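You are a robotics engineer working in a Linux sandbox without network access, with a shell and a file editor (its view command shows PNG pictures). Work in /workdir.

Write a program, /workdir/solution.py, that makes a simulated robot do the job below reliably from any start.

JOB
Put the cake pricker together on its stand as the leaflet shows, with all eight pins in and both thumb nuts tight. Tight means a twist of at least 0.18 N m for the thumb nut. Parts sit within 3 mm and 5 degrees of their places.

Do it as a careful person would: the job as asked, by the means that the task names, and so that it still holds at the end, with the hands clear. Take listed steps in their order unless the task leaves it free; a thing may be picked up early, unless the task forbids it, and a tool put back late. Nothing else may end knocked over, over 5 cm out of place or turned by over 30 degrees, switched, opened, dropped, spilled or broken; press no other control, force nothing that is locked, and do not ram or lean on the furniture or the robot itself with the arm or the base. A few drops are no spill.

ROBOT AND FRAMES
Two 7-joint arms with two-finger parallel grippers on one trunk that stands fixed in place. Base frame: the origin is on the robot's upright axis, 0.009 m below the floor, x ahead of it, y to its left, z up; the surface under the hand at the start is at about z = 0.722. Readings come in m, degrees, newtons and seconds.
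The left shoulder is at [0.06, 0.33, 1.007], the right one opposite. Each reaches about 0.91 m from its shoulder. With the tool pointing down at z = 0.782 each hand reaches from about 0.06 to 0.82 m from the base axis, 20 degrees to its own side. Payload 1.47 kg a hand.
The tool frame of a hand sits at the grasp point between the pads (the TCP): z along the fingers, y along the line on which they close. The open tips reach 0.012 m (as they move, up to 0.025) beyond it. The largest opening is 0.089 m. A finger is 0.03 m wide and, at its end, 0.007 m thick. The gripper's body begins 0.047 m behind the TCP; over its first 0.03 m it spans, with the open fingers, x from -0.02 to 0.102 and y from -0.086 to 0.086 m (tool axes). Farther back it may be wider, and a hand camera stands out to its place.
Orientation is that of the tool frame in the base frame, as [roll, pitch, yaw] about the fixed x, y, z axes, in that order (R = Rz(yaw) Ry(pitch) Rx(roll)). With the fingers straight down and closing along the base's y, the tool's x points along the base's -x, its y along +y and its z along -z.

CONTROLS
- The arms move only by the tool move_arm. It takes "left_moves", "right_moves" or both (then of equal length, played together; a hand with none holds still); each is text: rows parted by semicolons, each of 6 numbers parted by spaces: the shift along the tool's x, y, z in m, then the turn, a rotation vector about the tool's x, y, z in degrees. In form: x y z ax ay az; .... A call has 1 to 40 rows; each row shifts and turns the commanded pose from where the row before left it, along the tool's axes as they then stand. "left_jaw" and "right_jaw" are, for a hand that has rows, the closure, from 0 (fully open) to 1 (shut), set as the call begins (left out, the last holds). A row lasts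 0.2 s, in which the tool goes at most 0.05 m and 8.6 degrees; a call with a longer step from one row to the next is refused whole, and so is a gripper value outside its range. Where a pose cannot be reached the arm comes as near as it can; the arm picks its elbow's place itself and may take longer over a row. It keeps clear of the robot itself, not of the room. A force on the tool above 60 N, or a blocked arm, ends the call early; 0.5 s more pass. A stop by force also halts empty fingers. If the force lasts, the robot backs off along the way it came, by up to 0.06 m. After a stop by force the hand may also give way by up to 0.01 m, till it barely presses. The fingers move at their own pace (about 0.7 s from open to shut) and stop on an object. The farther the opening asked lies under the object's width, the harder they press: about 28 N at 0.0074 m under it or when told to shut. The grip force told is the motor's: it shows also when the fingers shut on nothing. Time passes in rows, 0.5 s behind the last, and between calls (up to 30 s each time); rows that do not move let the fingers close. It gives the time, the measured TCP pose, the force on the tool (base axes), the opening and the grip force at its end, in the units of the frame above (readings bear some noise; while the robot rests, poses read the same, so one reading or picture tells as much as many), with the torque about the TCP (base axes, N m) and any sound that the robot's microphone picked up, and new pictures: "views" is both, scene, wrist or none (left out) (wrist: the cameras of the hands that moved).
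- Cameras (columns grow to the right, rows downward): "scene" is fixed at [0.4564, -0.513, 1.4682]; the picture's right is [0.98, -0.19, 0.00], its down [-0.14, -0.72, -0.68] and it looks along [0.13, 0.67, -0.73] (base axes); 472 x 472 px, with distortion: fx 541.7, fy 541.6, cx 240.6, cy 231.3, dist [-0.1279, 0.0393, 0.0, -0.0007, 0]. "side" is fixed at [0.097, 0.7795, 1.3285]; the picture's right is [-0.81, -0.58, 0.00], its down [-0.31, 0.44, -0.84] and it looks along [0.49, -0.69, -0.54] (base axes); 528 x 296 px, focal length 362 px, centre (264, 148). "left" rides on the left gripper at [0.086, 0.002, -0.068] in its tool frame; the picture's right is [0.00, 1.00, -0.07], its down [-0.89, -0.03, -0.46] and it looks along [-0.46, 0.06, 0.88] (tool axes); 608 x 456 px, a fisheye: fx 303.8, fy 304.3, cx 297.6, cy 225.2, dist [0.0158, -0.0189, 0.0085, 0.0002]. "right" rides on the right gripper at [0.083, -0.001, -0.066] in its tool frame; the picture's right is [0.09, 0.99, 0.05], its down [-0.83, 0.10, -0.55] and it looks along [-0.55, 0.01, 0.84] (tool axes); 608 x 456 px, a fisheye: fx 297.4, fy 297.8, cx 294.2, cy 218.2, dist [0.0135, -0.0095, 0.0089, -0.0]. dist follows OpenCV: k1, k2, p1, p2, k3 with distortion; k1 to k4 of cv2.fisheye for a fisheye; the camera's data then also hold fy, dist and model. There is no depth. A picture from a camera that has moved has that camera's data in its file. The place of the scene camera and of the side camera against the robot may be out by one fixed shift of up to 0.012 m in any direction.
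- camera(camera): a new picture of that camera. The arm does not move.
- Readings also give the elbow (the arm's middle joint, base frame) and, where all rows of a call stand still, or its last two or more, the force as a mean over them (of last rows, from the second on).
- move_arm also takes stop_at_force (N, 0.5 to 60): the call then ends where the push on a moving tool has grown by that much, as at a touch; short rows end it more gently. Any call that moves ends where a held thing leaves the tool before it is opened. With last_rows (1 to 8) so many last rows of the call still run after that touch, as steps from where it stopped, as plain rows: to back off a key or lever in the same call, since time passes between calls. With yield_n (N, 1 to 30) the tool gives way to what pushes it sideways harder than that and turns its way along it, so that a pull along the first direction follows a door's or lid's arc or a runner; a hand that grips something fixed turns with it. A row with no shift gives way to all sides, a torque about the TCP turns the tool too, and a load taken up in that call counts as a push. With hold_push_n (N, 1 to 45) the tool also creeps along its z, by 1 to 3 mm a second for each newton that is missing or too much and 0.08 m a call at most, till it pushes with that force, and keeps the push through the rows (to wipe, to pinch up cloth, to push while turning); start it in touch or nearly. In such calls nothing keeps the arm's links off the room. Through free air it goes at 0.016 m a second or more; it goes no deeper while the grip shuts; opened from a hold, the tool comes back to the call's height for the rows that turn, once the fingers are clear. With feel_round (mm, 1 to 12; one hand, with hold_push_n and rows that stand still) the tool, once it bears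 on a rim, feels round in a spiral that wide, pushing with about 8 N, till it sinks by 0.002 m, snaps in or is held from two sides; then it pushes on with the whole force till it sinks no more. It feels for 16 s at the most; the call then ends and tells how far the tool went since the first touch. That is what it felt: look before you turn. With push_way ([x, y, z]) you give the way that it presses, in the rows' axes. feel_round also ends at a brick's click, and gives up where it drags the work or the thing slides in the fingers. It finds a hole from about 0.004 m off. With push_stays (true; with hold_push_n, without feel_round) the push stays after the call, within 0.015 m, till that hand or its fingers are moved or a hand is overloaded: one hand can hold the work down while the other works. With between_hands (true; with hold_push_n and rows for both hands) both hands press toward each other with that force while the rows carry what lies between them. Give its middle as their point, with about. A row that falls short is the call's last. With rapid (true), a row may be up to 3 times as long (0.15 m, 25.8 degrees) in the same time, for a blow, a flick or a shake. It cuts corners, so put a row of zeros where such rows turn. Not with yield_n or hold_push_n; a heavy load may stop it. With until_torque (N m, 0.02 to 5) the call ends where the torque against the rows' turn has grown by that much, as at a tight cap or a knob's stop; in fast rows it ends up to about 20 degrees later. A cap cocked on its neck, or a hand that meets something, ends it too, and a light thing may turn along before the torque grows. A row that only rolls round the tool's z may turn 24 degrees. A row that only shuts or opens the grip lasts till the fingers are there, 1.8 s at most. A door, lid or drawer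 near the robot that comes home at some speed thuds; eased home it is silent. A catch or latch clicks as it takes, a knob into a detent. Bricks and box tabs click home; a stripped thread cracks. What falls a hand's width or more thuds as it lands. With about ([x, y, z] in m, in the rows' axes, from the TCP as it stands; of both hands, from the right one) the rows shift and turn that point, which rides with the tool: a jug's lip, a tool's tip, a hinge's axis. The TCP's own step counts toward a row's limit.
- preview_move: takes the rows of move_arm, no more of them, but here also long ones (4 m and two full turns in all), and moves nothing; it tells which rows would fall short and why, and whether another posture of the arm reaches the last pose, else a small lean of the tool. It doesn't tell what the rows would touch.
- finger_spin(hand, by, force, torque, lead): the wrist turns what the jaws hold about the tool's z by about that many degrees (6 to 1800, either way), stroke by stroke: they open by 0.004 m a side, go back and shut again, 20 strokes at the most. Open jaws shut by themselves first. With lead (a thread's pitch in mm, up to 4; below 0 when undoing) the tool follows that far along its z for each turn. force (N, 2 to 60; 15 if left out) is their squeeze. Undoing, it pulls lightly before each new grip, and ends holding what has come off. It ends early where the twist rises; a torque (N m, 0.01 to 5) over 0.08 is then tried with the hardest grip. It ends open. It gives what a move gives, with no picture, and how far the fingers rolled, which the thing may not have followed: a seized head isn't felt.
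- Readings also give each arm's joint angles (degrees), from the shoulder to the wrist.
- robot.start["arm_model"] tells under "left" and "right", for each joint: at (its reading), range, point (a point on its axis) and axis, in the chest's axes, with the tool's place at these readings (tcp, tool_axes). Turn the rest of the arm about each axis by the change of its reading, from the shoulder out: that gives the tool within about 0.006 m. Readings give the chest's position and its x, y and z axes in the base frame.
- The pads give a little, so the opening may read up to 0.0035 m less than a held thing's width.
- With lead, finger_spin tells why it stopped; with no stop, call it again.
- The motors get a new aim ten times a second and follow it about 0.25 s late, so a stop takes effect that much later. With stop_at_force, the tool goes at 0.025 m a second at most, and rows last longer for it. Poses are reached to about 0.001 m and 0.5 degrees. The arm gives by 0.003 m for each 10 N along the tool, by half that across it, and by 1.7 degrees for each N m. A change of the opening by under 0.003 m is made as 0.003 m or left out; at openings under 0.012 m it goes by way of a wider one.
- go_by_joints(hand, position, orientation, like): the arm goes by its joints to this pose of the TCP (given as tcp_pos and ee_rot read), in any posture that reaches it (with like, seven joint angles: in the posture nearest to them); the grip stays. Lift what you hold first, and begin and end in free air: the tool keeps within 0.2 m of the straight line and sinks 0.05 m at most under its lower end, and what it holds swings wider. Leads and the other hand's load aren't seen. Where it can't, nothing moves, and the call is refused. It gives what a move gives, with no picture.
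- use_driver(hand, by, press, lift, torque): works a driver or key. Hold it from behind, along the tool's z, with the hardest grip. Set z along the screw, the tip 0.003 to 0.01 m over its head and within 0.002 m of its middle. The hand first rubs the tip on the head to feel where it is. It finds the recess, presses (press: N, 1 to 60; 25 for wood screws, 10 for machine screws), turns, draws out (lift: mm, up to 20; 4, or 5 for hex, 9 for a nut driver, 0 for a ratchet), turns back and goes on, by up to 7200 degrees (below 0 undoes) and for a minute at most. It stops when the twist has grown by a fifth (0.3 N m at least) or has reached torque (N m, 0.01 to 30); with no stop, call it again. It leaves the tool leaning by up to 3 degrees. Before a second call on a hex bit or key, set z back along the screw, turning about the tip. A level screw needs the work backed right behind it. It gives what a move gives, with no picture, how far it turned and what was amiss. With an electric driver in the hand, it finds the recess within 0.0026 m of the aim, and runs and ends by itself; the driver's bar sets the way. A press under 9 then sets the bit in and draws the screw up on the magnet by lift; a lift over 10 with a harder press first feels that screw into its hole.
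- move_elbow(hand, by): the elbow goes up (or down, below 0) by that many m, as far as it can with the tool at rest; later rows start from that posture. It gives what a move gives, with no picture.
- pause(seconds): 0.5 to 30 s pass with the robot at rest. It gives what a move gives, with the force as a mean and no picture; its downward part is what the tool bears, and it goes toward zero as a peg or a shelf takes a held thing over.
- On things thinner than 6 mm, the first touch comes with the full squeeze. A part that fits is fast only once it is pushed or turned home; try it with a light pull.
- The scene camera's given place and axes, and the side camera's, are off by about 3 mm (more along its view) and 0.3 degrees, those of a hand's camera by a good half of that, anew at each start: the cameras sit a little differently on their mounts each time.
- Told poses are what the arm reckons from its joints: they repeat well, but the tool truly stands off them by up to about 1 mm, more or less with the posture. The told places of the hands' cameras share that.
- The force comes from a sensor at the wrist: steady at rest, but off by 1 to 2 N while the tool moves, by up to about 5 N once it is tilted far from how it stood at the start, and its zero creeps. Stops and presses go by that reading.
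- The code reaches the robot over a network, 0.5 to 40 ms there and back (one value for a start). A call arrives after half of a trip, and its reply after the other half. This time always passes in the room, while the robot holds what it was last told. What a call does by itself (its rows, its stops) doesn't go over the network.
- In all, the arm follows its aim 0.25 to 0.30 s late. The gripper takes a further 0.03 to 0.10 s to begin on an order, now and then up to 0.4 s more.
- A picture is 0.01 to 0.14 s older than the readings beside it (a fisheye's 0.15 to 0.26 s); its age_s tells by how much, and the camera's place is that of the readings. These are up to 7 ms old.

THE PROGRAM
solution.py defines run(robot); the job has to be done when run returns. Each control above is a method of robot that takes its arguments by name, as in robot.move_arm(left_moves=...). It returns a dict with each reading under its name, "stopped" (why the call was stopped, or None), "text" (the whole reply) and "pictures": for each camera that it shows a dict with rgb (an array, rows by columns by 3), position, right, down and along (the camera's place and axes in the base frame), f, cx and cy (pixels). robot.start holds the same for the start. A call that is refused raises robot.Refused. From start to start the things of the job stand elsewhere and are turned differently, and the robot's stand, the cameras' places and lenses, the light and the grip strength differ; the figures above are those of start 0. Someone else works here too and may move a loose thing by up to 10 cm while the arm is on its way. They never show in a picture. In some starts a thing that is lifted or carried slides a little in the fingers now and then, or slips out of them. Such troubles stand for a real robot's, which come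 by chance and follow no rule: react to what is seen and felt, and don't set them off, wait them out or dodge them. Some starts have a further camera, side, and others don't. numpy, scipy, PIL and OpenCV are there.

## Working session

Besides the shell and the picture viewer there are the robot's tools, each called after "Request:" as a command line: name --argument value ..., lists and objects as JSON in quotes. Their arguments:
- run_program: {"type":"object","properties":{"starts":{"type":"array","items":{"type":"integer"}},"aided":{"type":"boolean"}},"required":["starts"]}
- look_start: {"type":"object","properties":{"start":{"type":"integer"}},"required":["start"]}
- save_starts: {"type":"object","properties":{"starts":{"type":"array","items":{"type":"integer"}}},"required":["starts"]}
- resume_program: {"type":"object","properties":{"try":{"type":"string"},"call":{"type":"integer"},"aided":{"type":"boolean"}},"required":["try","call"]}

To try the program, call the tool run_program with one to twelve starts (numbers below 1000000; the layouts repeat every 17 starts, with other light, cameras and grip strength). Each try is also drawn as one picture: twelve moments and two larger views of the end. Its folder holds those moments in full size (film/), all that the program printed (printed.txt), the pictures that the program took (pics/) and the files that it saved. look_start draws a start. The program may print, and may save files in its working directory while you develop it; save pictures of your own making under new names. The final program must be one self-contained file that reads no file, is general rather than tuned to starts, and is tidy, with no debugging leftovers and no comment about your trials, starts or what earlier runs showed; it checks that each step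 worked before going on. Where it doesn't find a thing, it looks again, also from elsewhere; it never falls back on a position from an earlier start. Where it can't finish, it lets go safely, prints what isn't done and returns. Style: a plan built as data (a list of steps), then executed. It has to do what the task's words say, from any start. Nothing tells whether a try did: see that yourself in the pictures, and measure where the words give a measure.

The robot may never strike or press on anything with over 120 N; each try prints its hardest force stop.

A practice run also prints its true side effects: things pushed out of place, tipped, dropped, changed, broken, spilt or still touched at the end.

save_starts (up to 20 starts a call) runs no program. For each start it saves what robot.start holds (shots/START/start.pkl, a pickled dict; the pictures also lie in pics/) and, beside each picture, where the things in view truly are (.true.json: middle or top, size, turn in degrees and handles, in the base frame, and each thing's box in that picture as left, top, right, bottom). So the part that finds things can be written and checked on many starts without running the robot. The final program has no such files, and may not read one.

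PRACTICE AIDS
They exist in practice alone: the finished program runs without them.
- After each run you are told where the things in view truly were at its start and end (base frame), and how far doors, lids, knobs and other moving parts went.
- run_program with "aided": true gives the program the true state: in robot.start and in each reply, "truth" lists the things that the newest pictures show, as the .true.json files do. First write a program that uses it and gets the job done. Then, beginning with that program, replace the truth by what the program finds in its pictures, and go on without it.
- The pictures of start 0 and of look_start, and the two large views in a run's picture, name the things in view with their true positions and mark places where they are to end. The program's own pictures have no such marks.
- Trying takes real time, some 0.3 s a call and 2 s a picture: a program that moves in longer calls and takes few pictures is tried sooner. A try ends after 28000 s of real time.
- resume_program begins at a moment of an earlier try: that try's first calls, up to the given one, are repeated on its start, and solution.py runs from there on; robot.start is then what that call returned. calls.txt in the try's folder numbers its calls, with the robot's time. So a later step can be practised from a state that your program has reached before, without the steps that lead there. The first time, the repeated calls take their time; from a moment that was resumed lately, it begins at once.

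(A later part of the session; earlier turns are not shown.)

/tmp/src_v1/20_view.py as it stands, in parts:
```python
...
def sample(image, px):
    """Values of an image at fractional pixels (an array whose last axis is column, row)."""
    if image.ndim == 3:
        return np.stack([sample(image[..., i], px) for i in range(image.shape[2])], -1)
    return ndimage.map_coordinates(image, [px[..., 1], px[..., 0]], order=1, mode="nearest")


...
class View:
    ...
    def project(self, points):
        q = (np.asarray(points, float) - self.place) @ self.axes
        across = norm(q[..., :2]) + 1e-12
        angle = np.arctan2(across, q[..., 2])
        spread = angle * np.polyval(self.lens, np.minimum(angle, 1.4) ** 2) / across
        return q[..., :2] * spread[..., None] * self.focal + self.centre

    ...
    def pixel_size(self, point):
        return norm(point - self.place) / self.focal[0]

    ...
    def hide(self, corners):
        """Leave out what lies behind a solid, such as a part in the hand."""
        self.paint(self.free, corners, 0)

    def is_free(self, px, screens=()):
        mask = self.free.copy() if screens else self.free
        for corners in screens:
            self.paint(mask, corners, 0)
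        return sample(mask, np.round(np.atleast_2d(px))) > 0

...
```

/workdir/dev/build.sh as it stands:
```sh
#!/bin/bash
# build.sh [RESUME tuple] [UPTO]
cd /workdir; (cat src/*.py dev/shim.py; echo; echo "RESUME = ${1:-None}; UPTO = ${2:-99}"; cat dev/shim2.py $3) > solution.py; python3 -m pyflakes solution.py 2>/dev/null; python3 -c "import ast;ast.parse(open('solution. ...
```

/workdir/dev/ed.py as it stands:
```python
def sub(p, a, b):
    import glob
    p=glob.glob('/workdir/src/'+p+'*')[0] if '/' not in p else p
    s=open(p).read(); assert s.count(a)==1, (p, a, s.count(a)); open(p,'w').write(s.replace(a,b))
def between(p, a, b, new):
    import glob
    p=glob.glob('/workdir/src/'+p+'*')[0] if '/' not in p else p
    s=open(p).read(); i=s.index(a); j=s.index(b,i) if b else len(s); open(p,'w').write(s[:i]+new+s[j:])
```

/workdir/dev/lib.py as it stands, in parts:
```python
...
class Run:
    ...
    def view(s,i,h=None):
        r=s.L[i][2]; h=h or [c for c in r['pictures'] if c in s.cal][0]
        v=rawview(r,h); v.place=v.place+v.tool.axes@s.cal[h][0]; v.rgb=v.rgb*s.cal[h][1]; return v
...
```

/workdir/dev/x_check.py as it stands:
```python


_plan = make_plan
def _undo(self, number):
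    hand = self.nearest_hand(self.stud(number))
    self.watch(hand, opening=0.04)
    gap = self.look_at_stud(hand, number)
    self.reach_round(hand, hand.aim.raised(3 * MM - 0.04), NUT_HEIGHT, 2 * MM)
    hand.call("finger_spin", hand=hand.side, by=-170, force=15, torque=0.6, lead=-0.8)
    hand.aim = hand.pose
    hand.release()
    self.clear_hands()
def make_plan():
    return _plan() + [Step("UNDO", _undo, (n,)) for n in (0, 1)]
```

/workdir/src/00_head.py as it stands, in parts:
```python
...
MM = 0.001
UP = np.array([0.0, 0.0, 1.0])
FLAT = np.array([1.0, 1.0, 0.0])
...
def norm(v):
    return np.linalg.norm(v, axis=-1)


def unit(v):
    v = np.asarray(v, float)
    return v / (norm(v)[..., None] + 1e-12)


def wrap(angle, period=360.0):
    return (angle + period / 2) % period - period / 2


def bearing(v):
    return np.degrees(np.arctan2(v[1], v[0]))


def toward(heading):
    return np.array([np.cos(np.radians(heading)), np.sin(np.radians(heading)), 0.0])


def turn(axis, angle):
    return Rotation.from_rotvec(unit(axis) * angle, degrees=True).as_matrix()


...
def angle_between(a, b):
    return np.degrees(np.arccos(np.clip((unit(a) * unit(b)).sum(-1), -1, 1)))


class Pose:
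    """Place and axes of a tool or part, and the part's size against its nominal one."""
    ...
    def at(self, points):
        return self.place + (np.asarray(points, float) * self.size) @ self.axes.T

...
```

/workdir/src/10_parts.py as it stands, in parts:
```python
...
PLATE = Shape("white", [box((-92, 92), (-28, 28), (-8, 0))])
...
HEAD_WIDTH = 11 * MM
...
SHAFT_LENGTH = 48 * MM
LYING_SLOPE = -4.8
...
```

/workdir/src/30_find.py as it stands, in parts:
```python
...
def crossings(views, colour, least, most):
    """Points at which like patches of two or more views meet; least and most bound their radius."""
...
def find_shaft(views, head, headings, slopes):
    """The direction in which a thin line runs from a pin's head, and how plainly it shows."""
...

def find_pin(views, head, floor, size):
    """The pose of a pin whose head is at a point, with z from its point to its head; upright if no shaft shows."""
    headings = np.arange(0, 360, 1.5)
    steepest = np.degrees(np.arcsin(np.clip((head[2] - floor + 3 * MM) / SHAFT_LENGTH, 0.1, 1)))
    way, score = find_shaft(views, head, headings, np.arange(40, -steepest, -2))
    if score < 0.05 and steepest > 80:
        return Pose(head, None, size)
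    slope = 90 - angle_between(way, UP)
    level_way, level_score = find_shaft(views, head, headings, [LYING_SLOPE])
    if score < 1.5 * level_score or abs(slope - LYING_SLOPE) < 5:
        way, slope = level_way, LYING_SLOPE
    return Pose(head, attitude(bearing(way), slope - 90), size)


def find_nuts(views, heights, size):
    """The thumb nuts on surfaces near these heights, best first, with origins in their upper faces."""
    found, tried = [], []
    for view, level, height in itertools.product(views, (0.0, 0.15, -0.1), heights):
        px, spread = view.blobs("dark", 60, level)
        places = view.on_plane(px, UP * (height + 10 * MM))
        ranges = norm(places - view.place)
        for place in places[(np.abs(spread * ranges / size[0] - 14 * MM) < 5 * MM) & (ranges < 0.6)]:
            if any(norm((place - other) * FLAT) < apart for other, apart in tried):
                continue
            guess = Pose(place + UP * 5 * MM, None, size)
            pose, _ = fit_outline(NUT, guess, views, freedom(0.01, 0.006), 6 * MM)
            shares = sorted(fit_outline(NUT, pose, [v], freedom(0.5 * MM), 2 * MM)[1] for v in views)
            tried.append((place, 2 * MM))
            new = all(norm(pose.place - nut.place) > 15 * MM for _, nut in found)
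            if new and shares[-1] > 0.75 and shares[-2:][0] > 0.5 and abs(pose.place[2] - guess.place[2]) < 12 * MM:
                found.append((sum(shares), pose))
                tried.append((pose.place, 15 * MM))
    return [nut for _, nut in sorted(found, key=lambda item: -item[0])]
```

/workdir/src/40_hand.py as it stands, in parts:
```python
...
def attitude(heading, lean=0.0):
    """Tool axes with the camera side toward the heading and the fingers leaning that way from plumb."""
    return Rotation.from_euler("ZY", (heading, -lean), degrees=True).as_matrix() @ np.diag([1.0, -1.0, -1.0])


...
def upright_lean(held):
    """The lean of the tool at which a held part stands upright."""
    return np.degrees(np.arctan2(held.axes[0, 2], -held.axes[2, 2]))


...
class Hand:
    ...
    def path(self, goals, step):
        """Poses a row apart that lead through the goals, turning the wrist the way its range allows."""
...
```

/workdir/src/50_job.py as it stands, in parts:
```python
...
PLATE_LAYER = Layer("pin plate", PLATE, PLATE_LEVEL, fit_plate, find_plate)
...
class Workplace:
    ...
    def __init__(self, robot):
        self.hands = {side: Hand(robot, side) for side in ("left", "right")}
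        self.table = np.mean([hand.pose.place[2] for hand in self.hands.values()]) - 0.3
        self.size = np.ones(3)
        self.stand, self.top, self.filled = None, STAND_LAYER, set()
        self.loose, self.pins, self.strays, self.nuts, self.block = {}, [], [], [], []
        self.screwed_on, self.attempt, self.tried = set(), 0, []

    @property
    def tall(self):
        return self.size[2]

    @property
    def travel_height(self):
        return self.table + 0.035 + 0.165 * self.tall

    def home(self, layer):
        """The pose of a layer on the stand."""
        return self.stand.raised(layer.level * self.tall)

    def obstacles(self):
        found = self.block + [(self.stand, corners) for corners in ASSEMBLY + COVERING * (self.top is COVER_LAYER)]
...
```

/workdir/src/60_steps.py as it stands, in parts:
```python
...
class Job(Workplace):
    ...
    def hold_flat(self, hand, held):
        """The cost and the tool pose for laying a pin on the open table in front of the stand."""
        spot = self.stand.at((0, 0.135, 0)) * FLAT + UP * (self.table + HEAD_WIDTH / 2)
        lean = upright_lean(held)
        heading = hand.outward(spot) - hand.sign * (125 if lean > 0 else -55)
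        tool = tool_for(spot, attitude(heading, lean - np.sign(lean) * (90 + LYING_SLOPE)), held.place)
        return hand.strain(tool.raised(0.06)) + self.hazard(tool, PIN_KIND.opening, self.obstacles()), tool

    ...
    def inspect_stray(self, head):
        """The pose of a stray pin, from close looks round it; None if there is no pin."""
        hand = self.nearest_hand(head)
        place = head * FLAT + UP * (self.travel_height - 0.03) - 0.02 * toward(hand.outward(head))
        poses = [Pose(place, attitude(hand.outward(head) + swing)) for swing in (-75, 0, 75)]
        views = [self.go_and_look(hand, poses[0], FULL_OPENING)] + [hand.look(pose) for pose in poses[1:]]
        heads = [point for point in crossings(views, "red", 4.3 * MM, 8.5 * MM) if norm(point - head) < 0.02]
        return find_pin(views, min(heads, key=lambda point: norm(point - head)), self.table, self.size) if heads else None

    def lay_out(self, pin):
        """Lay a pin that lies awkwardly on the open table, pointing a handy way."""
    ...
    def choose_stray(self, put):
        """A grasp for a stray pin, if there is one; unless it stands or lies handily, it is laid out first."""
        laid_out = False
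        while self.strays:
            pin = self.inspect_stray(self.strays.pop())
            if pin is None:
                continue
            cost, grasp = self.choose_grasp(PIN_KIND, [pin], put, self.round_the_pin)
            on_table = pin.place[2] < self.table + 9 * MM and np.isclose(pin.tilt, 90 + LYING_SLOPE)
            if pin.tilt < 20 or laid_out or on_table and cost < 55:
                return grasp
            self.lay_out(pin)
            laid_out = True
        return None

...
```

View /tmp/m.png

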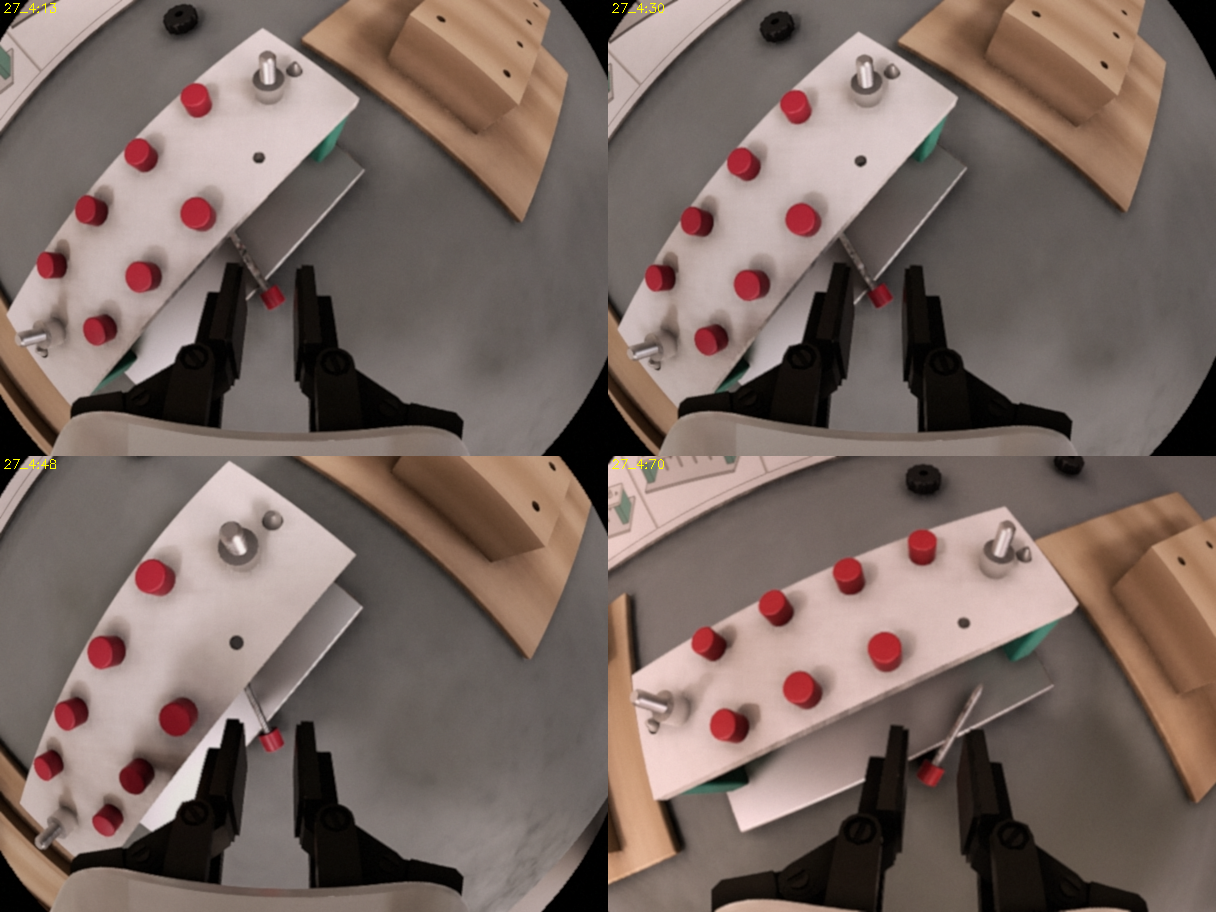

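```bash
cd /workdir && cat > dev/pinset.py <<'EOF'
import sys; sys.path.insert(0,'/workdir/dev')
from lib import *
SET=[('27_4',(9,10,11),(12,13),(600.7,165.8,798),-13),('27_4',(26,27,28),(29,30),(602,165,799),-15),('27_4',(44,45,46),(47,48),(603.6,160,799),-22),
('27_4',(63,64,65),(69,70),(601,158,796),-52),('27_4',(84,85,86),(87,88),(607,148,796),-81),('26_4',(9,10,11),(12,13),(600.6,165.7,799),-12),('26_4',(23,24,25),(28,29),(519,168,795),36),
('24_3',(10,11,12),(13,),(631,51,792),-86),('24_3',(24,25,26),(27,),(631,51,792),-86),('24_3',(38,39,40),(41,),(541,190,792),38),('24_3',(62,63,64),(65,),(578,137,792),-175),('25_3',(11,12,13),(14,15),(632,51,795),-86)]
def cases():
    last=None
    for n,a,b,h,t in SET:
        if n!=last: R=Run(n); last=n
        yield n,[R.view(i) for i in a],[R.view(i) for i in b],np.array(h)*MM,t
EOF
cat > /tmp/t.py <<'EOF'
import sys; sys.path.insert(0,'/workdir/dev')
from pinset import *
tiles=[]
for k,(n,A,B,h,t) in enumerate(cases()):
    h=min(crossings(A,'red',4.3*MM,8.5*MM),key=lambda p:norm(p-h))
    out=[]
    for v in A+B:
        w,s=find_shaft([v],h,np.arange(0,360,1.5),[-4.8,0,5,10]); out.append('%5.0f/%3.0f %.2f'%(bearing(w),90-angle_between(w,UP),s))
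    print(n,t,'|'.join(out))
    if k in (0,3):
        row=[]
        for v in A+B[:1]:
            x,y=v.project(h).astype(int); im=cv2.copyMakeBorder(np.clip(v.rgb[...,::-1],0,255).astype(np.uint8),80,80,80,80,0)[y:y+160,x:x+160]
            row.append(cv2.resize(im,None,fx=2,fy=2,interpolation=cv2.INTER_CUBIC))
        tiles.append(np.hstack(row))
cv2.imwrite('/tmp/m.png',np.vstack(tiles))
EOF
python3 /tmp/t.py
```

```text
27_4 -13   -12/ -5 0.17|  -70/ -5 0.05|  -70/ -5 0.07|  -72/  0 0.12|  -72/ -5 0.13
27_4 -15   -21/ 10 0.22|  -70/  5 0.07|  -74/ -5 0.09|  -74/  0 0.14|  -74/ -5 0.16
27_4 -22   -29/  5 0.21|  -69/ 10 0.07|  -74/ -5 0.09|  -74/ -5 0.08|  -72/  0 0.08
27_4 -52   -48/ -5 0.25|  -56/ 10 0.14|  -48/  5 0.20|  -54/ 10 0.25|  -56/  5 0.26
27_4 -81   -90/  0 0.30|  -81/ -5 0.30|  -81/  0 0.28|  -75/  0 0.30|  -76/ -5 0.30
26_4 -12   -17/  5 0.26|  -69/  0 0.05|  -70/ -5 0.07|  -13/ 10 0.07|  -74/ 10 0.07
26_4 36    36/ -5 0.17|   36/ -5 0.30|   38/  0 0.30|   34/ -5 0.30|   33/ -5 0.30
24_3 -86   -87/  0 0.12|  -83/ 10 0.11|  -84/ 10 0.08|  -87/ -5 0.11
24_3 -86   -93/ 10 0.10|  -85/ -5 0.07|  -84/ 10 0.09|  -87/ 10 0.12
24_3 38    33/ 10 0.11|   36/  5 0.15|   41/  5 0.21|   33/ -5 0.22
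24_3 -175  -174/ -5 0.18| -179/ -5 0.09|  177/ -5 0.10| -179/ -5 0.13
25_3 -86   -84/  5 0.07|  -85/ -5 0.10|  -85/ 10 0.10|  -88/ -5 0.11|  -87/  0 0.11
```

View /tmp/m.png

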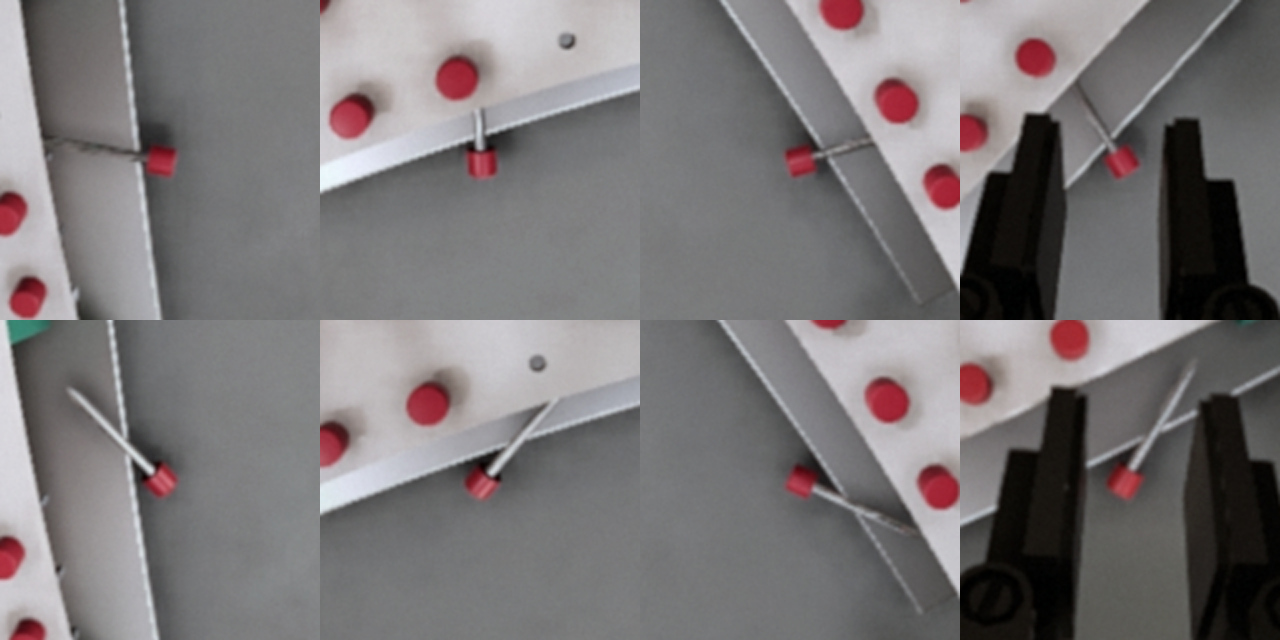

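```bash
cd /workdir/dev && cat > /tmp/e.py <<'EOF'
from ed import *
between('30','def find_shaft','def find_pin','''def find_shaft(views, head, headings, slopes):
    """The direction in which a thin line runs from a pin's head, and how plainly it shows."""
    ways = np.array([toward(a) * np.cos(np.radians(b)) + UP * np.sin(np.radians(b)) for a in headings for b in slopes])
    points = head + ways[:, None] * np.geomspace(8, 47, 20)[:, None] * MM
    total, count = np.zeros(len(ways)), 6
    for view in views:
        px, size = view.project(points), view.pixel_size(head)
        across = unit((px[:, -1] - px[:, 0])[:, ::-1] * (1, -1))
        steps = np.array([-2.4, -1.1, 0, 1.1, 2.4]) * MM / size + (-1, 0, 0, 0, 1)
        level = np.log(sample(view.grey, px[:, :, None] + across[:, None, None] * steps[:, None]) + 20)
        left, right = level[..., 1:4] - level[..., :1], level[..., 1:4] - level[..., 4:]
        ridge = np.sqrt(np.clip(left * right, 0, 4 * np.minimum(left ** 2, right ** 2))).mean(2)
        shown = view.is_free(px) & (norm(px - view.project(head)) * size > 0.7 * HEAD_WIDTH)
        total, count = total + (ridge / (ridge + 0.06) * shown).sum(1), count + shown.sum(1)
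    return ways[(total / count).argmax()], (total / count).max()


''')
EOF
python3 - < /tmp/e.py; cd ..; cat > /tmp/t.py <<'EOF'
import sys; sys.path.insert(0,'/workdir/dev')
from pinset import *
PL={'4':Pose((.6626,.1763,.8573),turn(UP,93.5),(1.076,1.076,1.03)),'3':Pose((.679,.175,.8603),turn(UP,83.8),(1.026,1.026,1.092))}
H=np.arange(0,360,1.5)
for k,(n,A,B,h,t) in enumerate(cases()):
    h=min(crossings(A,'red',4.3*MM,8.5*MM),key=lambda p:norm(p-h))
    for v in A: v.hide(PL[n[-1]].at(PLATE.solids[0]*(1.02,1.07,1)))
    out=[]
    for hs,sl in ((H,[-4.8]),(H,np.arange(40,-15,-2)),(H[np.abs(wrap(H-t))>20],np.arange(40,-15,-2))):
        w,s=find_shaft(A,h,hs,sl); out.append('%5.0f/%3.0f %.2f'%(bearing(w),90-angle_between(w,UP),s))
    print(n,t,'|'.join(out))
R=Run('26_4'); A=[R.view(i) for i in (54,55,56)]
for h in crossings(A,'red',4.3*MM,8.5*MM):
    w,s=find_shaft(A,h,H,np.arange(40,-88,-2)); print(h*1000,'%5.0f/%3.0f %.2f'%(bearing(w),90-angle_between(w,UP),s))
EOF
python3 /tmp/t.py
```

```text
27_4 -13   -12/ -5 0.52|  -17/  4 0.55|  -35/ 38 0.44
27_4 -15   -13/ -5 0.52|  -11/-14 0.54|  -36/ 40 0.48
27_4 -22   -22/ -5 0.43|  -47/ 40 0.49|  -47/ 40 0.49
27_4 -52   -53/ -5 0.65|  -54/ 12 0.75|  -74/ -8 0.43
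27_4 -81   -88/ -5 0.74|  -88/ -4 0.74|  -60/ 40 0.49
26_4 -12   -12/ -5 0.58|  -12/ -6 0.59|  -33/ 38 0.46
26_4 36    36/ -5 0.76|   36/ -4 0.76|   15/ 40 0.31
24_3 -86   -87/ -5 0.45|  -90/-14 0.47|   -2/-14 0.16
24_3 -86   -87/ -5 0.39|  -92/-14 0.41|  -65/ 40 0.21
24_3 38    39/ -5 0.67|   39/-12 0.69|   16/ 40 0.36
24_3 -175   180/ -5 0.59|  180/-10 0.62|  164/ 34 0.30
25_3 -86   -87/ -5 0.43|  -80/ 40 0.52|  -65/ 40 0.23
[645.86 190.56 870.61]    87/ -6 0.23
[646.94 158.51 868.25]   140/-34 0.23
[645.02 222.41 873.18]    38/-76 0.31
[681.23 223.98 873.28]   -85/-10 0.21
[685.   127.36 865.86]  -117/ -8 0.28
[682.41 191.66 870.74]   -60/ -4 0.25
[683.66 159.8  868.26]   -63/-14 0.23
[516.76 167.06 795.46]    39/-10 0.74
```

```bash
cd /workdir/dev && cat > /tmp/e.py <<'EOF'
from ed import *
between('30','def find_pin','def find_nuts','''def find_pin(views, head, floor, size):
    """The pose of a pin whose head is at a point, with z from its point to its head; upright if no shaft shows."""
    headings = np.arange(0, 360, 1.5)
    steepest = np.degrees(np.arcsin(np.clip((head[2] - floor) / SHAFT_LENGTH, 0.1, 1)))
    way, score = find_shaft(views, head, headings, np.arange(LYING_SLOPE, -steepest, -2))
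    if steepest > 80 and (score < 0.36 or angle_between(way, -UP) < 15):
        return Pose(head, None, size)
    lying_way, lying_score = find_shaft(views, head, headings, [LYING_SLOPE])
    way = way if score > 1.3 * lying_score else lying_way
    return Pose(head, attitude(bearing(way), -angle_between(way, UP)), size)


''')
sub('60','''        heads = [point for point in crossings(views, "red", 4.3 * MM, 8.5 * MM) if norm(point - head) < 0.02]
''','''        heads = [point for point in crossings(views, "red", 4.3 * MM, 8.5 * MM) if norm(point - head) < 0.02]
        for view in views * bool(head[2] < self.stand.place[2]):
            view.hide(self.home(PLATE_LAYER).at(PLATE.solids[0] * (1.02, 1.07, 1)))
''')
sub('60','''            on_table = pin.place[2] < self.table + 9 * MM and np.isclose(pin.tilt, 90 + LYING_SLOPE)
            if pin.tilt < 20 or laid_out or on_table and cost < 55:
''','''            if pin.tilt < 20 or laid_out or cost < 55 and norm(pin.place - self.open_spot) < 0.02:
''')
sub('60','''        spot = self.stand.at((0, 0.135, 0)) * FLAT + UP * (self.table + HEAD_WIDTH / 2)
        lean = upright_lean(held)
''','''        spot, lean = self.open_spot + UP * HEAD_WIDTH / 2, upright_lean(held)
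''')
sub('50','''    def home(self, layer):''','''    @property
    def open_spot(self):
        """A point on the open table in front of the stand."""
        return self.stand.at((0, 0.135, 0)) * FLAT + UP * self.table

    def home(self, layer):''')
EOF
python3 - < /tmp/e.py; cd ..; dev/build.sh "('016_start4',9)" 10
```

```text
(no output)
```

Request:
resume_program --try "016_start4" --call 208

```text
start 4: the program ran to its end; ended at 592 s after 43 calls; force stops 0; side effects: none; picture: runs/028_start4/film.png
truly, at the start (base frame, m): pricker stand middle [0.663, 0.175, 0.825], turned -86.0 degrees; pin plate middle [0.644, 0.447, 0.828], turned -84.0 degrees; pricker pin middle [0.648, -0.022, 0.829], turned -106.0 degrees; pricker pin middle [0.653, -0.064, 0.829], turned -126.0 degrees; pricker pin middle [0.658, -0.107, 0.829], turned 50.0 degrees; pricker pin middle [0.663, -0.15, 0.829], turned 26.0 degrees; pricker pin middle [0.594, -0.028, 0.829], turned -83.0 degrees; pricker pin middle [0.6, -0.071, 0.829], turned 129.0 degrees; pricker pin middle [0.605, -0.114, 0.829], turned -59.0 degrees; pricker pin middle [0.594, -0.176, 0.829], turned -128.0 degrees; pricker cover middle [0.764, 0.453, 0.835], turned -79.0 degrees; thumb nut middle [0.801, 0.08, 0.797], turned -146.0 degrees; thumb nut middle [0.794, -0.061, 0.797], turned 103.0 degrees; pin board middle [0.624, -0.09, 0.819], turned -83.0 degrees
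truly, at the end (base frame, m): pricker stand middle [0.663, 0.175, 0.825], turned -86.0 degrees; pin plate middle [0.662, 0.175, 0.866], turned 94.0 degrees; pricker pin middle [0.681, 0.161, 0.837], turned -103.0 degrees; pricker pin middle [0.683, 0.129, 0.837], turned -130.0 degrees; pricker pin middle [0.643, 0.191, 0.837], turned 49.0 degrees; pricker pin middle [0.645, 0.158, 0.837], turned 63.0 degrees; pricker pin middle [0.68, 0.193, 0.837], turned -50.0 degrees; pricker pin middle [0.678, 0.225, 0.837], turned 153.0 degrees; pricker pin middle [0.647, 0.126, 0.837], turned 169.0 degrees; pricker pin middle [0.641, 0.222, 0.837], turned -71.0 degrees; pricker cover middle [0.764, 0.453, 0.835], turned -79.0 degrees; thumb nut middle [0.801, 0.08, 0.797], turned -146.0 degrees; thumb nut middle [0.794, -0.061, 0.797], turned 103.0 degrees; pin board middle [0.624, -0.09, 0.819], turned -83.0 degrees; plate board middle [0.698, 0.453, 0.8], turned -84.0 degrees; pricker leaflet middle [0.981, 0.199, 0.924], turned -89.0 degrees
Could not put pin 4 into the front row: no pin is to be seen within reach.
   (call 0)
The cake pricker is put together.
```

```bash
cd /workdir; cp -r src /tmp/src_v2; dev/build.sh None 99 dev/x_check.py
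```

```text
(no output)
```

Request:
run_program --starts '[18,20,22,24,25,26,27,28]'

```text
start 18: the program ran to its end; ended at 993 s after 282 calls; force stops 0; side effects: sp nut0 was turned back after it was tightened; picture: runs/029_start18/film.png
truly, at the start (base frame, m): pricker stand middle [0.637, 0.162, 0.733], turned -95.0 degrees; pin plate middle [0.534, 0.414, 0.733], turned 85.0 degrees; pricker pin middle [0.66, -0.036, 0.736], turned 124.0 degrees; pricker pin middle [0.671, -0.073, 0.736], turned 149.0 degrees; pricker pin middle [0.683, -0.11, 0.736], turned 168.0 degrees; pricker pin middle [0.694, -0.147, 0.736], turned 26.0 degrees; pricker pin middle [0.613, -0.05, 0.736], turned -172.0 degrees; pricker pin middle [0.625, -0.087, 0.736], turned 168.0 degrees; pricker pin middle [0.636, -0.124, 0.736], turned 73.0 degrees; pricker pin middle [0.648, -0.161, 0.736], turned -73.0 degrees; pricker cover middle [0.637, 0.408, 0.739], turned 103.0 degrees; thumb nut middle [0.737, -0.15, 0.713], turned 46.0 degrees; thumb nut middle [0.695, -0.045, 0.713], turned -156.0 degrees; pin board middle [0.649, -0.1, 0.727], turned -73.0 degrees; plate board middle [0.582, 0.399, 0.707], turned -83.0 degrees; pricker leaflet middle [0.842, 0.181, 0.826], turned -79.0 degrees
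truly, at the end (base frame, m): pricker stand middle [0.638, 0.163, 0.733], turned -95.0 degrees; pin plate middle [0.638, 0.162, 0.771], turned -95.0 degrees; pricker cover middle [0.639, 0.162, 0.795], turned 85.0 degrees; thumb nut middle [0.644, 0.228, 0.786], turned -96.0 degrees; thumb nut middle [0.632, 0.096, 0.786], turned -30.0 degrees; plate board middle [0.582, 0.399, 0.707], turned -83.0 degrees
Could not put pin 1 into the front row: the left hand was stopped: stopped in row 9 (left hand): the held thing left the tool; the commanded pose is now the measured one.
   (call 78)
Thumb nut 1 holds against a twist of 0.2 N m.
Thumb nut 2 holds against a twist of 0.25 N m.
The cake pricker is put together.

start 20: the program ran to its end; ended at 3034 s after 1013 calls; force stops 0; side effects: none; picture: runs/029_start20/film.png
truly, at the start (base frame, m): pricker stand middle [0.678, 0.174, 0.827], turned -96.0 degrees; pin plate middle [0.52, 0.491, 0.828], turned 65.0 degrees; pricker pin middle [0.662, -0.055, 0.83], turned -79.0 degrees; pricker pin middle [0.67, -0.095, 0.83], turned 37.0 degrees; pricker pin middle [0.677, -0.136, 0.83], turned -120.0 degrees; pricker pin middle [0.692, -0.193, 0.83], turned 83.0 degrees; pricker pin middle [0.595, -0.074, 0.83], turned -112.0 degrees; pricker pin middle [0.619, -0.105, 0.83], turned -110.0 degrees; pricker pin middle [0.608, -0.146, 0.83], turned 139.0 degrees; pricker pin middle [0.634, -0.185, 0.83], turned -152.0 degrees; pricker cover middle [0.643, 0.484, 0.835], turned 88.0 degrees; thumb nut middle [0.896, -0.264, 0.796], turned 30.0 degrees; thumb nut middle [0.725, -0.051, 0.805], turned 87.0 degrees; pin board middle [0.643, -0.121, 0.82], turned -79.0 degrees; plate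 board middle [0.588, 0.486, 0.799], turned -92.0 degrees
truly, at the end (base frame, m): pricker stand middle [0.684, 0.171, 0.827], turned -93.0 degrees; pin plate middle [0.684, 0.172, 0.869], turned -93.0 degrees; pricker pin middle [0.701, 0.186, 0.839], turned -78.0 degrees; pricker pin middle [0.698, 0.125, 0.839], turned 27.0 degrees; pricker pin middle [0.669, 0.219, 0.839], turned -75.0 degrees; pricker pin middle [0.665, 0.157, 0.839], turned 122.0 degrees; pricker pin middle [0.636, 0.084, 0.8], turned -35.0 degrees; pricker pin middle [0.703, 0.217, 0.839], turned -78.0 degrees; pricker pin middle [0.7, 0.155, 0.839], turned 161.0 degrees; pricker pin middle [0.667, 0.188, 0.839], turned -106.0 degrees; pricker cover middle [0.643, 0.484, 0.835], turned 88.0 degrees; thumb nut middle [0.896, -0.264, 0.796], turned 30.0 degrees; thumb nut middle [0.725, -0.05, 0.805], turned 87.0 degrees; plate board middle [0.588, 0.486, 0.799], turned -92.0 degrees
ach its pose.
   (call 268)
Could not put pin 3 into the back row: the left hand did not reach its pose.
   (call 296)
Could not put pin 3 into the back row: the left hand did not reach its pose.
   (call 321)
Could not put pin 3 into the back row: the left hand did not reach its pose.
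   (call 345)
Could not put pin 4 into the back row: the left hand did not reach its pose.
   (call 391)
Could not put pin 4 into the back row: the left hand did not reach its pose.
   (call 417)
Could not put pin 4 into the back row: the left hand did not reach its pose.
   (call 445)
Could not put pin 4 into the back row: the left hand did not reach its pose.
   (call 474)
Could not put pin 1 into the front row: the left hand did not reach its pose.
   (call 529)
Could not put pin 1 into the front row: the left hand did not reach its pose.
   (call 554)
Could not put pin 1 into the front row: the left hand did not reach its pose.
   (call 585)
Could not put pin 1 into the front row: the left hand did not reach its pose.
   (call 612)
Could not put pin 2 into the front row: the left hand did not reach its pose.
   (call 655)
Could not put pin 2 into the front row: the left hand did not reach its pose.
   (call 679)
Could not put pin 2 into the front row: the left hand did not reach its pose.
   (call 710)
Could not put pin 2 into the front row: the left hand did not reach its pose.
   (call 738)
Could not put pin 3 into the front row: the left hand did not reach its pose.
   (call 775)
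Could not put pin 3 into the front row: the left hand did not reach its pose.
   (call 799)
Could not put pin 3 into the front row: the pin is not where it was.
   (call 826)
Could not put pin 3 into the front row: the left hand did not reach its pose.
   (call 850)
Could not put pin 4 into the front row: the left hand did not reach its pose.
   (call 886)
Could not put pin 4 into the front row: the left hand did not reach its pose.
   (call 911)
Could not put pin 4 into the front row: the left hand did not reach its pose.
   (call 936)
Could not put pin 4 into the front row: the left hand did not reach its pose.
   (call 961)
Could not put pin 4 into the front row: the left hand did not reach its pose.
   (call 986)
Could not put pin 4 into the front row: the left hand did not reach its pose.
   (call 1010)
Not done: put pin 4 into the front row; put the cover on the pins; screw on thumb nut 1; screw on thumb nut 2; tighten thumb nut 1; tighten thumb nut 2; take the hands clear; UNDO; UNDO.

start 22: the program ran to its end; ended at 1767 s after 863 calls; force stops 0; side effects: none; picture: runs/029_start22/film.png
truly, at the start (base frame, m): pricker stand middle [0.646, 0.298, 0.734], turned -81.0 degrees; pin plate middle [0.564, 0.557, 0.735], turned 76.0 degrees; pricker pin middle [0.665, 0.142, 0.737], turned -95.0 degrees; pricker pin middle [0.676, 0.09, 0.737], turned -50.0 degrees; pricker pin middle [0.679, 0.052, 0.737], turned 156.0 degrees; pricker pin middle [0.681, 0.015, 0.737], turned 49.0 degrees; pricker pin middle [0.627, 0.124, 0.737], turned -86.0 degrees; pricker pin middle [0.63, 0.087, 0.737], turned -126.0 degrees; pricker pin middle [0.632, 0.049, 0.737], turned -24.0 degrees; pricker pin middle [0.618, 0.014, 0.737],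 turned -67.0 degrees; pricker cover middle [0.654, 0.572, 0.739], turned 77.0 degrees; thumb nut middle [0.756, -0.07, 0.706], turned 41.0 degrees; thumb nut middle [0.882, 0.136, 0.706], turned 11.0 degrees; pin board middle [0.649, 0.069, 0.727], turned -86.0 degrees; plate board middle [0.613, 0.545, 0.708], turned -85.0 degrees
truly, at the end (base frame, m): pricker stand middle [0.646, 0.298, 0.734], turned -81.0 degrees; pin plate middle [0.645, 0.298, 0.773], turned -81.0 degrees; pricker pin middle [0.623, 0.337, 0.745], turned -26.0 degrees; pricker pin middle [0.628, 0.31, 0.745], turned -95.0 degrees; pricker pin middle [0.637, 0.255, 0.745], turned -117.0 degrees; pricker pin middle [0.632, 0.282, 0.745], turned -13.0 degrees; pricker cover middle [0.645, 0.298, 0.798], turned 99.0 degrees; thumb nut middle [0.749, -0.061, 0.71], turned -14.0 degrees; thumb nut middle [0.883, 0.137, 0.706], turned 9.0 degrees; plate board middle [0.613, 0.545, 0.708], turned -85.0 degrees
Could not put the pin plate on the stand: the left hand was stopped: stopped in row 11 (left hand): the held thing left the tool; the commanded pose is now the measured one.
   (call 19)
Could not screw on thumb nut 1: the left hand was stopped: stopped in row 4 (left hand): the held thing left the tool; the commanded pose is now the measured one.
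   (call 163)
Could not screw on thumb nut 1: the thumb nut met nothing where the stud should be.
   (call 329)
Could not screw on thumb nut 1: the thumb nut does not catch the thread.
   (call 504)
Could not screw on thumb nut 1: the thumb nut met nothing where the stud should be.
   (call 656)
Could not screw on thumb nut 1: the left hand did not reach its pose.
   (call 680)
Could not screw on thumb nut 1: the thumb nut does not catch the thread.
   (call 856)
Not done: screw on thumb nut 1; screw on thumb nut 2; tighten thumb nut 1; tighten thumb nut 2; take the hands clear; UNDO; UNDO.

start 24: the program ran to its end; ended at 925 s after 256 calls; force stops 0; side effects: sp nut0 was turned back after it was tightened; picture: runs/029_start24/film.png
truly, at the start (base frame, m): pricker stand middle [0.613, 0.169, 0.743], turned -87.0 degrees; pin plate middle [0.535, 0.411, 0.743], turned -96.0 degrees; pricker pin middle [0.657, -0.013, 0.746], turned -29.0 degrees; pricker pin middle [0.66, -0.052, 0.746], turned 122.0 degrees; pricker pin middle [0.664, -0.09, 0.746], turned -19.0 degrees; pricker pin middle [0.667, -0.147, 0.746], turned 144.0 degrees; pricker pin middle [0.608, -0.017, 0.746], turned -160.0 degrees; pricker pin middle [0.596, -0.077, 0.746], turned 3.0 degrees; pricker pin middle [0.615, -0.095, 0.746], turned 121.0 degrees; pricker pin middle [0.619, -0.133, 0.746], turned -85.0 degrees; pricker cover middle [0.642, 0.433, 0.749], turned 78.0 degrees; thumb nut middle [0.596, -0.208, 0.715], turned -69.0 degrees; thumb nut middle [0.735, 0.077, 0.715], turned 133.0 degrees; pin board middle [0.633, -0.074, 0.736], turned -85.0 degrees; plate board middle [0.59, 0.403, 0.717], turned -85.0 degrees
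truly, at the end (base frame, m): pricker stand middle [0.569, 0.14, 0.743], turned -177.0 degrees; pin plate middle [0.568, 0.139, 0.782], turned 3.0 degrees; pricker pin middle [0.584, 0.124, 0.754], turned -81.0 degrees; pricker pin middle [0.611, 0.158, 0.754], turned 42.0 degrees; pricker pin middle [0.553, 0.155, 0.754], turned -103.0 degrees; pricker pin middle [0.523, 0.154, 0.754], turned 48.0 degrees; pricker pin middle [0.613, 0.125, 0.754], turned 114.0 degrees; pricker pin middle [0.525, 0.121, 0.754], turned -72.0 degrees; pricker pin middle [0.554, 0.122, 0.754], turned 68.0 degrees; pricker pin middle [0.582, 0.157, 0.754], turned -162.0 degrees; pricker cover middle [0.568, 0.139, 0.806], turned 3.0 degrees; thumb nut middle [0.502, 0.136, 0.797], turned 74.0 degrees; thumb nut middle [0.634, 0.143, 0.797], turned -11.0 degrees; plate board middle [0.59, 0.404, 0.717], turned -85.0 degrees
Thumb nut 1 holds against a twist of 0.2 N m.
Thumb nut 2 holds against a twist of 0.25 N m.
The cake pricker is put together.

start 25: the program ran to its end; ended at 721 s after 275 calls; force stops 0; side effects: none; picture: runs/029_start25/film.png
truly, at the start (base frame, m): pricker stand middle [0.631, 0.156, 0.79], turned -85.0 degrees; pin plate middle [0.564, 0.423, 0.792], turned 165.0 degrees; pricker pin middle [0.692, -0.019, 0.793], turned 67.0 degrees; pricker pin middle [0.681, -0.075, 0.793], turned -20.0 degrees; pricker pin middle [0.686, -0.113, 0.793], turned -89.0 degrees; pricker pin middle [0.69, -0.152, 0.793], turned 19.0 degrees; pricker pin middle [0.629, -0.041, 0.793], turned -89.0 degrees; pricker pin middle [0.633, -0.08, 0.793], turned -132.0 degrees; pricker pin middle [0.622, -0.132, 0.793], turned 60.0 degrees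; pricker pin middle [0.623, -0.172, 0.791], turned 72.0 degrees; pricker cover middle [0.68, 0.501, 0.799], turned 131.0 degrees; thumb nut middle [0.719, 0.208, 0.762], turned 54.0 degrees; thumb nut middle [0.899, -0.169, 0.762], turned -31.0 degrees; pin board middle [0.655, -0.097, 0.783], turned -84.0 degrees; plate board middle [0.618, 0.468, 0.765], turned -48.0 degrees
truly, at the end (base frame, m): pricker stand middle [0.632, 0.156, 0.79], turned -85.0 degrees; pin plate middle [0.632, 0.156, 0.828], turned 95.0 degrees; pricker pin middle [0.65, 0.142, 0.801], turned 82.0 degrees; pricker pin middle [0.612, 0.198, 0.801], turned -37.0 degrees; pricker pin middle [0.617, 0.14, 0.801], turned -65.0 degrees; pricker pin middle [0.614, 0.169, 0.801], turned 50.0 degrees; pricker pin middle [0.645, 0.201, 0.801], turned -46.0 degrees; pricker pin middle [0.647, 0.172, 0.801], turned -119.0 degrees; pricker pin middle [0.652, 0.113, 0.801], turned 53.0 degrees; pricker pin middle [0.557, 0.138, 0.758], turned 67.0 degrees; pricker cover middle [0.68, 0.501, 0.799], turned 131.0 degrees; thumb nut middle [0.719, 0.208, 0.762], turned 54.0 degrees; thumb nut middle [0.899, -0.169, 0.762], turned -31.0 degrees; plate board middle [0.618, 0.468, 0.765], turned -48.0 degrees
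Could not put pin 4 into the front row: the pin is not where it was.
   (call 114)
Could not put pin 4 into the front row: no pin is to be seen within reach.
   (call 152)
Could not put pin 4 into the front row: no pin is to be seen within reach.
   (call 182)
Could not put pin 4 into the front row: no pin is to be seen within reach.
   (call 208)
Could not put pin 4 into the front row: no pin is to be seen within reach.
   (call 234)
Could not put pin 4 into the front row: no pin is to be seen within reach.
   (call 273)
Not done: put pin 4 into the front row; put the cover on the pins; screw on thumb nut 1; screw on thumb nut 2; tighten thumb nut 1; tighten thumb nut 2; take the hands clear; UNDO; UNDO.

start 26: the program ran to its end; ended at 1665 s after 495 calls; force stops 0; side effects: sp nut0 was turned back after it was tightened; picture: runs/029_start26/film.png
truly, at the start (base frame, m): pricker stand middle [0.684, 0.073, 0.824], turned -115.0 degrees; pin plate middle [0.599, 0.359, 0.823], turned 82.0 degrees; pricker pin middle [0.69, -0.166, 0.827], turned -107.0 degrees; pricker pin middle [0.685, -0.206, 0.827], turned 133.0 degrees; pricker pin middle [0.679, -0.246, 0.827], turned -77.0 degrees; pricker pin middle [0.673, -0.286, 0.827], turned -126.0 degrees; pricker pin middle [0.64, -0.159, 0.827], turned -171.0 degrees; pricker pin middle [0.612, -0.207, 0.825], turned -35.0 degrees; pricker pin middle [0.61, -0.251, 0.827], turned -111.0 degrees; pricker pin middle [0.604, -0.285, 0.827], turned -81.0 degrees; pricker cover middle [0.716, 0.337, 0.831], turned -102.0 degrees; thumb nut middle [0.719, -0.386, 0.793], turned 114.0 degrees; thumb nut middle [0.414, -0.089, 0.793], turned -115.0 degrees; pin board middle [0.652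, -0.222, 0.817], turned -98.0 degrees
truly, at the end (base frame, m): pricker stand middle [0.658, 0.079, 0.824], turned -154.0 degrees; pin plate middle [0.659, 0.079, 0.866], turned 27.0 degrees; pricker pin middle [0.637, 0.087, 0.836], turned -129.0 degrees; pricker pin middle [0.664, 0.101, 0.836], turned 132.0 degrees; pricker pin middle [0.691, 0.114, 0.836], turned -80.0 degrees; pricker pin middle [0.61, 0.073, 0.836], turned -165.0 degrees; pricker pin middle [0.707, 0.083, 0.836], turned 169.0 degrees; pricker pin middle [0.626, 0.043, 0.836], turned -168.0 degrees; pricker pin middle [0.653, 0.056, 0.836], turned -85.0 degrees; pricker pin middle [0.68, 0.07, 0.836], turned -78.0 degrees; pricker cover middle [0.659, 0.078, 0.893], turned -153.0 degrees; thumb nut middle [0.597, 0.048, 0.883], turned -22.0 degrees; thumb nut middle [0.72, 0.11, 0.883], turned -32.0 degrees; plate board middle [0.665, 0.348, 0.795], turned -102.0 degrees
Could not put pin 2 into the back row: the pin is not where it was.
   (call 63)
Could not put pin 3 into the back row: the right hand did not reach its pose.
   (call 133)
Could not put pin 3 into the back row: the right hand did not reach its pose.
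   (call 170)
Could not put pin 3 into the back row: the right hand did not reach its pose.
   (call 207)
Thumb nut 1 holds against a twist of 0.25 N m.
Thumb nut 2 holds against a twist of 0.2 N m.
The cake pricker is put together.

start 27: the program ran to its end; ended at 1158 s after 375 calls; force stops 0; side effects: sp nut0 was turned back after it was tightened; picture: runs/029_start27/film.png
truly, at the start (base frame, m): pricker stand middle [0.653, 0.155, 0.742], turned -100.0 degrees; pin plate middle [0.591, 0.439, 0.742], turned -100.0 degrees; pricker pin middle [0.661, -0.017, 0.746], turned -100.0 degrees; pricker pin middle [0.654, -0.056, 0.746], turned -143.0 degrees; pricker pin middle [0.648, -0.094, 0.746], turned -132.0 degrees; pricker pin middle [0.637, -0.149, 0.746], turned -141.0 degrees; pricker pin middle [0.613, -0.009, 0.746], turned -100.0 degrees; pricker pin middle [0.606, -0.048, 0.746], turned -16.0 degrees; pricker pin middle [0.6, -0.086, 0.746], turned -42.0 degrees; pricker pin middle [0.594, -0.124, 0.746], turned 43.0 degrees; pricker cover middle [0.705, 0.444, 0.749], turned 56.0 degrees; thumb nut middle [0.756, 0.212, 0.714], turned -86.0 degrees; thumb nut middle [0.678, -0.107, 0.722], turned 28.0 degrees; pin board middle [0.622, -0.07, 0.736], turned -100.0 degrees
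truly, at the end (base frame, m): pricker stand middle [0.652, 0.155, 0.742], turned -100.0 degrees; pin plate middle [0.652, 0.155, 0.781], turned 81.0 degrees; pricker pin middle [0.667, 0.138, 0.754], turned -115.0 degrees; pricker pin middle [0.638, 0.172, 0.754], turned -87.0 degrees; pricker pin middle [0.634, 0.143, 0.754], turned -116.0 degrees; pricker pin middle [0.629, 0.114, 0.754], turned -144.0 degrees; pricker pin middle [0.675, 0.195, 0.754], turned -43.0 degrees; pricker pin middle [0.662, 0.109, 0.754], turned -24.0 degrees; pricker pin middle [0.643, 0.201, 0.754], turned 37.0 degrees; pricker cover middle [0.653, 0.155, 0.806], turned 81.0 degrees; thumb nut middle [0.663, 0.22, 0.797], turned -43.0 degrees; thumb nut middle [0.642, 0.089, 0.797], turned -161.0 degrees; plate board middle [0.662, 0.443, 0.716], turned -100.0 degrees
Could not put the cover on the pins: the left hand was stopped: stopped in row 6 (left hand): the held thing left the tool; the commanded pose is now the measured one.
   (call 152)
Could not tighten thumb nut 1: the thumb nut still turns under 0.2 N m.
   (call 291)
Could not tighten thumb nut 1: the thumb nut still turns under 0.2 N m.
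   (call 315)
Thumb nut 1 holds against a twist of 0.25 N m.
Thumb nut 2 holds against a twist of 0.2 N m.
The cake pricker is put together.

start 28: the program ran to its end; ended at 1407 s after 514 calls; force stops 1, the hardest at 60 N; side effects: none; picture: runs/029_start28/film.png
truly, at the start (base frame, m): pricker stand middle [0.708, 0.035, 0.737], turned -95.0 degrees; pin plate middle [0.636, 0.327, 0.738], turned -57.0 degrees; pricker pin middle [0.703, -0.133, 0.74], turned 174.0 degrees; pricker pin middle [0.697, -0.169, 0.74], turned -74.0 degrees; pricker pin middle [0.692, -0.204, 0.74], turned -26.0 degrees; pricker pin middle [0.687, -0.24, 0.74], turned -70.0 degrees; pricker pin middle [0.64, -0.117, 0.738], turned 104.0 degrees; pricker pin middle [0.653, -0.162, 0.74], turned 113.0 degrees; pricker pin middle [0.629, -0.187, 0.738], turned 75.0 degrees; pricker pin middle [0.642, -0.233, 0.74], turned -99.0 degrees; pricker cover middle [0.736, 0.353, 0.745], turned 137.0 degrees; thumb nut middle [0.639, -0.329, 0.708], turned 167.0 degrees; thumb nut middle [0.577, -0.304, 0.708], turned 174.0 degrees; pin board middle [0.668, -0.182, 0.73], turned -99.0 degrees
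truly, at the end (base frame, m): pricker stand middle [0.709, 0.035, 0.737], turned -95.0 degrees; pin plate middle [0.709, 0.035, 0.777], turned -95.0 degrees; pricker pin middle [0.693, 0.023, 0.749], turned -153.0 degrees; pricker pin middle [0.695, 0.05, 0.749], turned -58.0 degrees; pricker pin middle [0.698, 0.077, 0.749], turned -21.0 degrees; pricker pin middle [0.723, 0.02, 0.749], turned -42.0 degrees; pricker pin middle [0.728, 0.074, 0.749], turned 112.0 degrees; pricker pin middle [0.726, 0.047, 0.749], turned 158.0 degrees; pricker pin middle [0.699, 0.056, 0.712], turned 98.0 degrees; pricker pin middle [0.721, -0.006, 0.749], turned -70.0 degrees; pricker cover middle [0.736, 0.353, 0.745], turned 137.0 degrees; thumb nut middle [0.639, -0.329, 0.708], turned 167.0 degrees; thumb nut middle [0.577, -0.304, 0.708], turned 174.0 degrees
Could not put pin 2 into the front row: the pin does not sit in its hole.
   (call 156)
Could not put pin 2 into the front row: the left hand was stopped: stopped in row 4 (left hand): the force on the tool passed its limit at 60 N (the readings are from after the stop); the commanded pose is now the measured one.
   (call 179)
Could not put pin 2 into the front row: the left hand did not reach its pose.
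   (call 202)
Could not put pin 2 into the front row: the right hand did not reach its pose.
   (call 228)
Could not put pin 3 into the front row: the left hand did not reach its pose.
   (call 264)
Could not put pin 3 into the front row: the left hand did not reach its pose.
   (call 288)
Could not put pin 3 into the front row: the right hand did not reach its pose.
   (call 317)
Could not put pin 3 into the front row: the right hand did not reach its pose.
   (call 346)
Could not put pin 4 into the front row: the left hand did not reach its pose.
   (call 383)
Could not put pin 4 into the front row: the left hand did not reach its pose.
   (call 407)
Could not put pin 4 into the front row: the right hand did not reach its pose.
   (call 434)
Could not put pin 4 into the front row: the right hand did not reach its pose.
   (call 460)
Could not put pin 4 into the front row: the right hand did not reach its pose.
   (call 486)
Could not put pin 4 into the front row: the left hand did not reach its pose.
   (call 511)
Not done: put pin 4 into the front row; put the cover on the pins; screw on thumb nut 1; screw on thumb nut 2; tighten thumb nut 1; tighten thumb nut 2; take the hands clear; UNDO; UNDO.
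```

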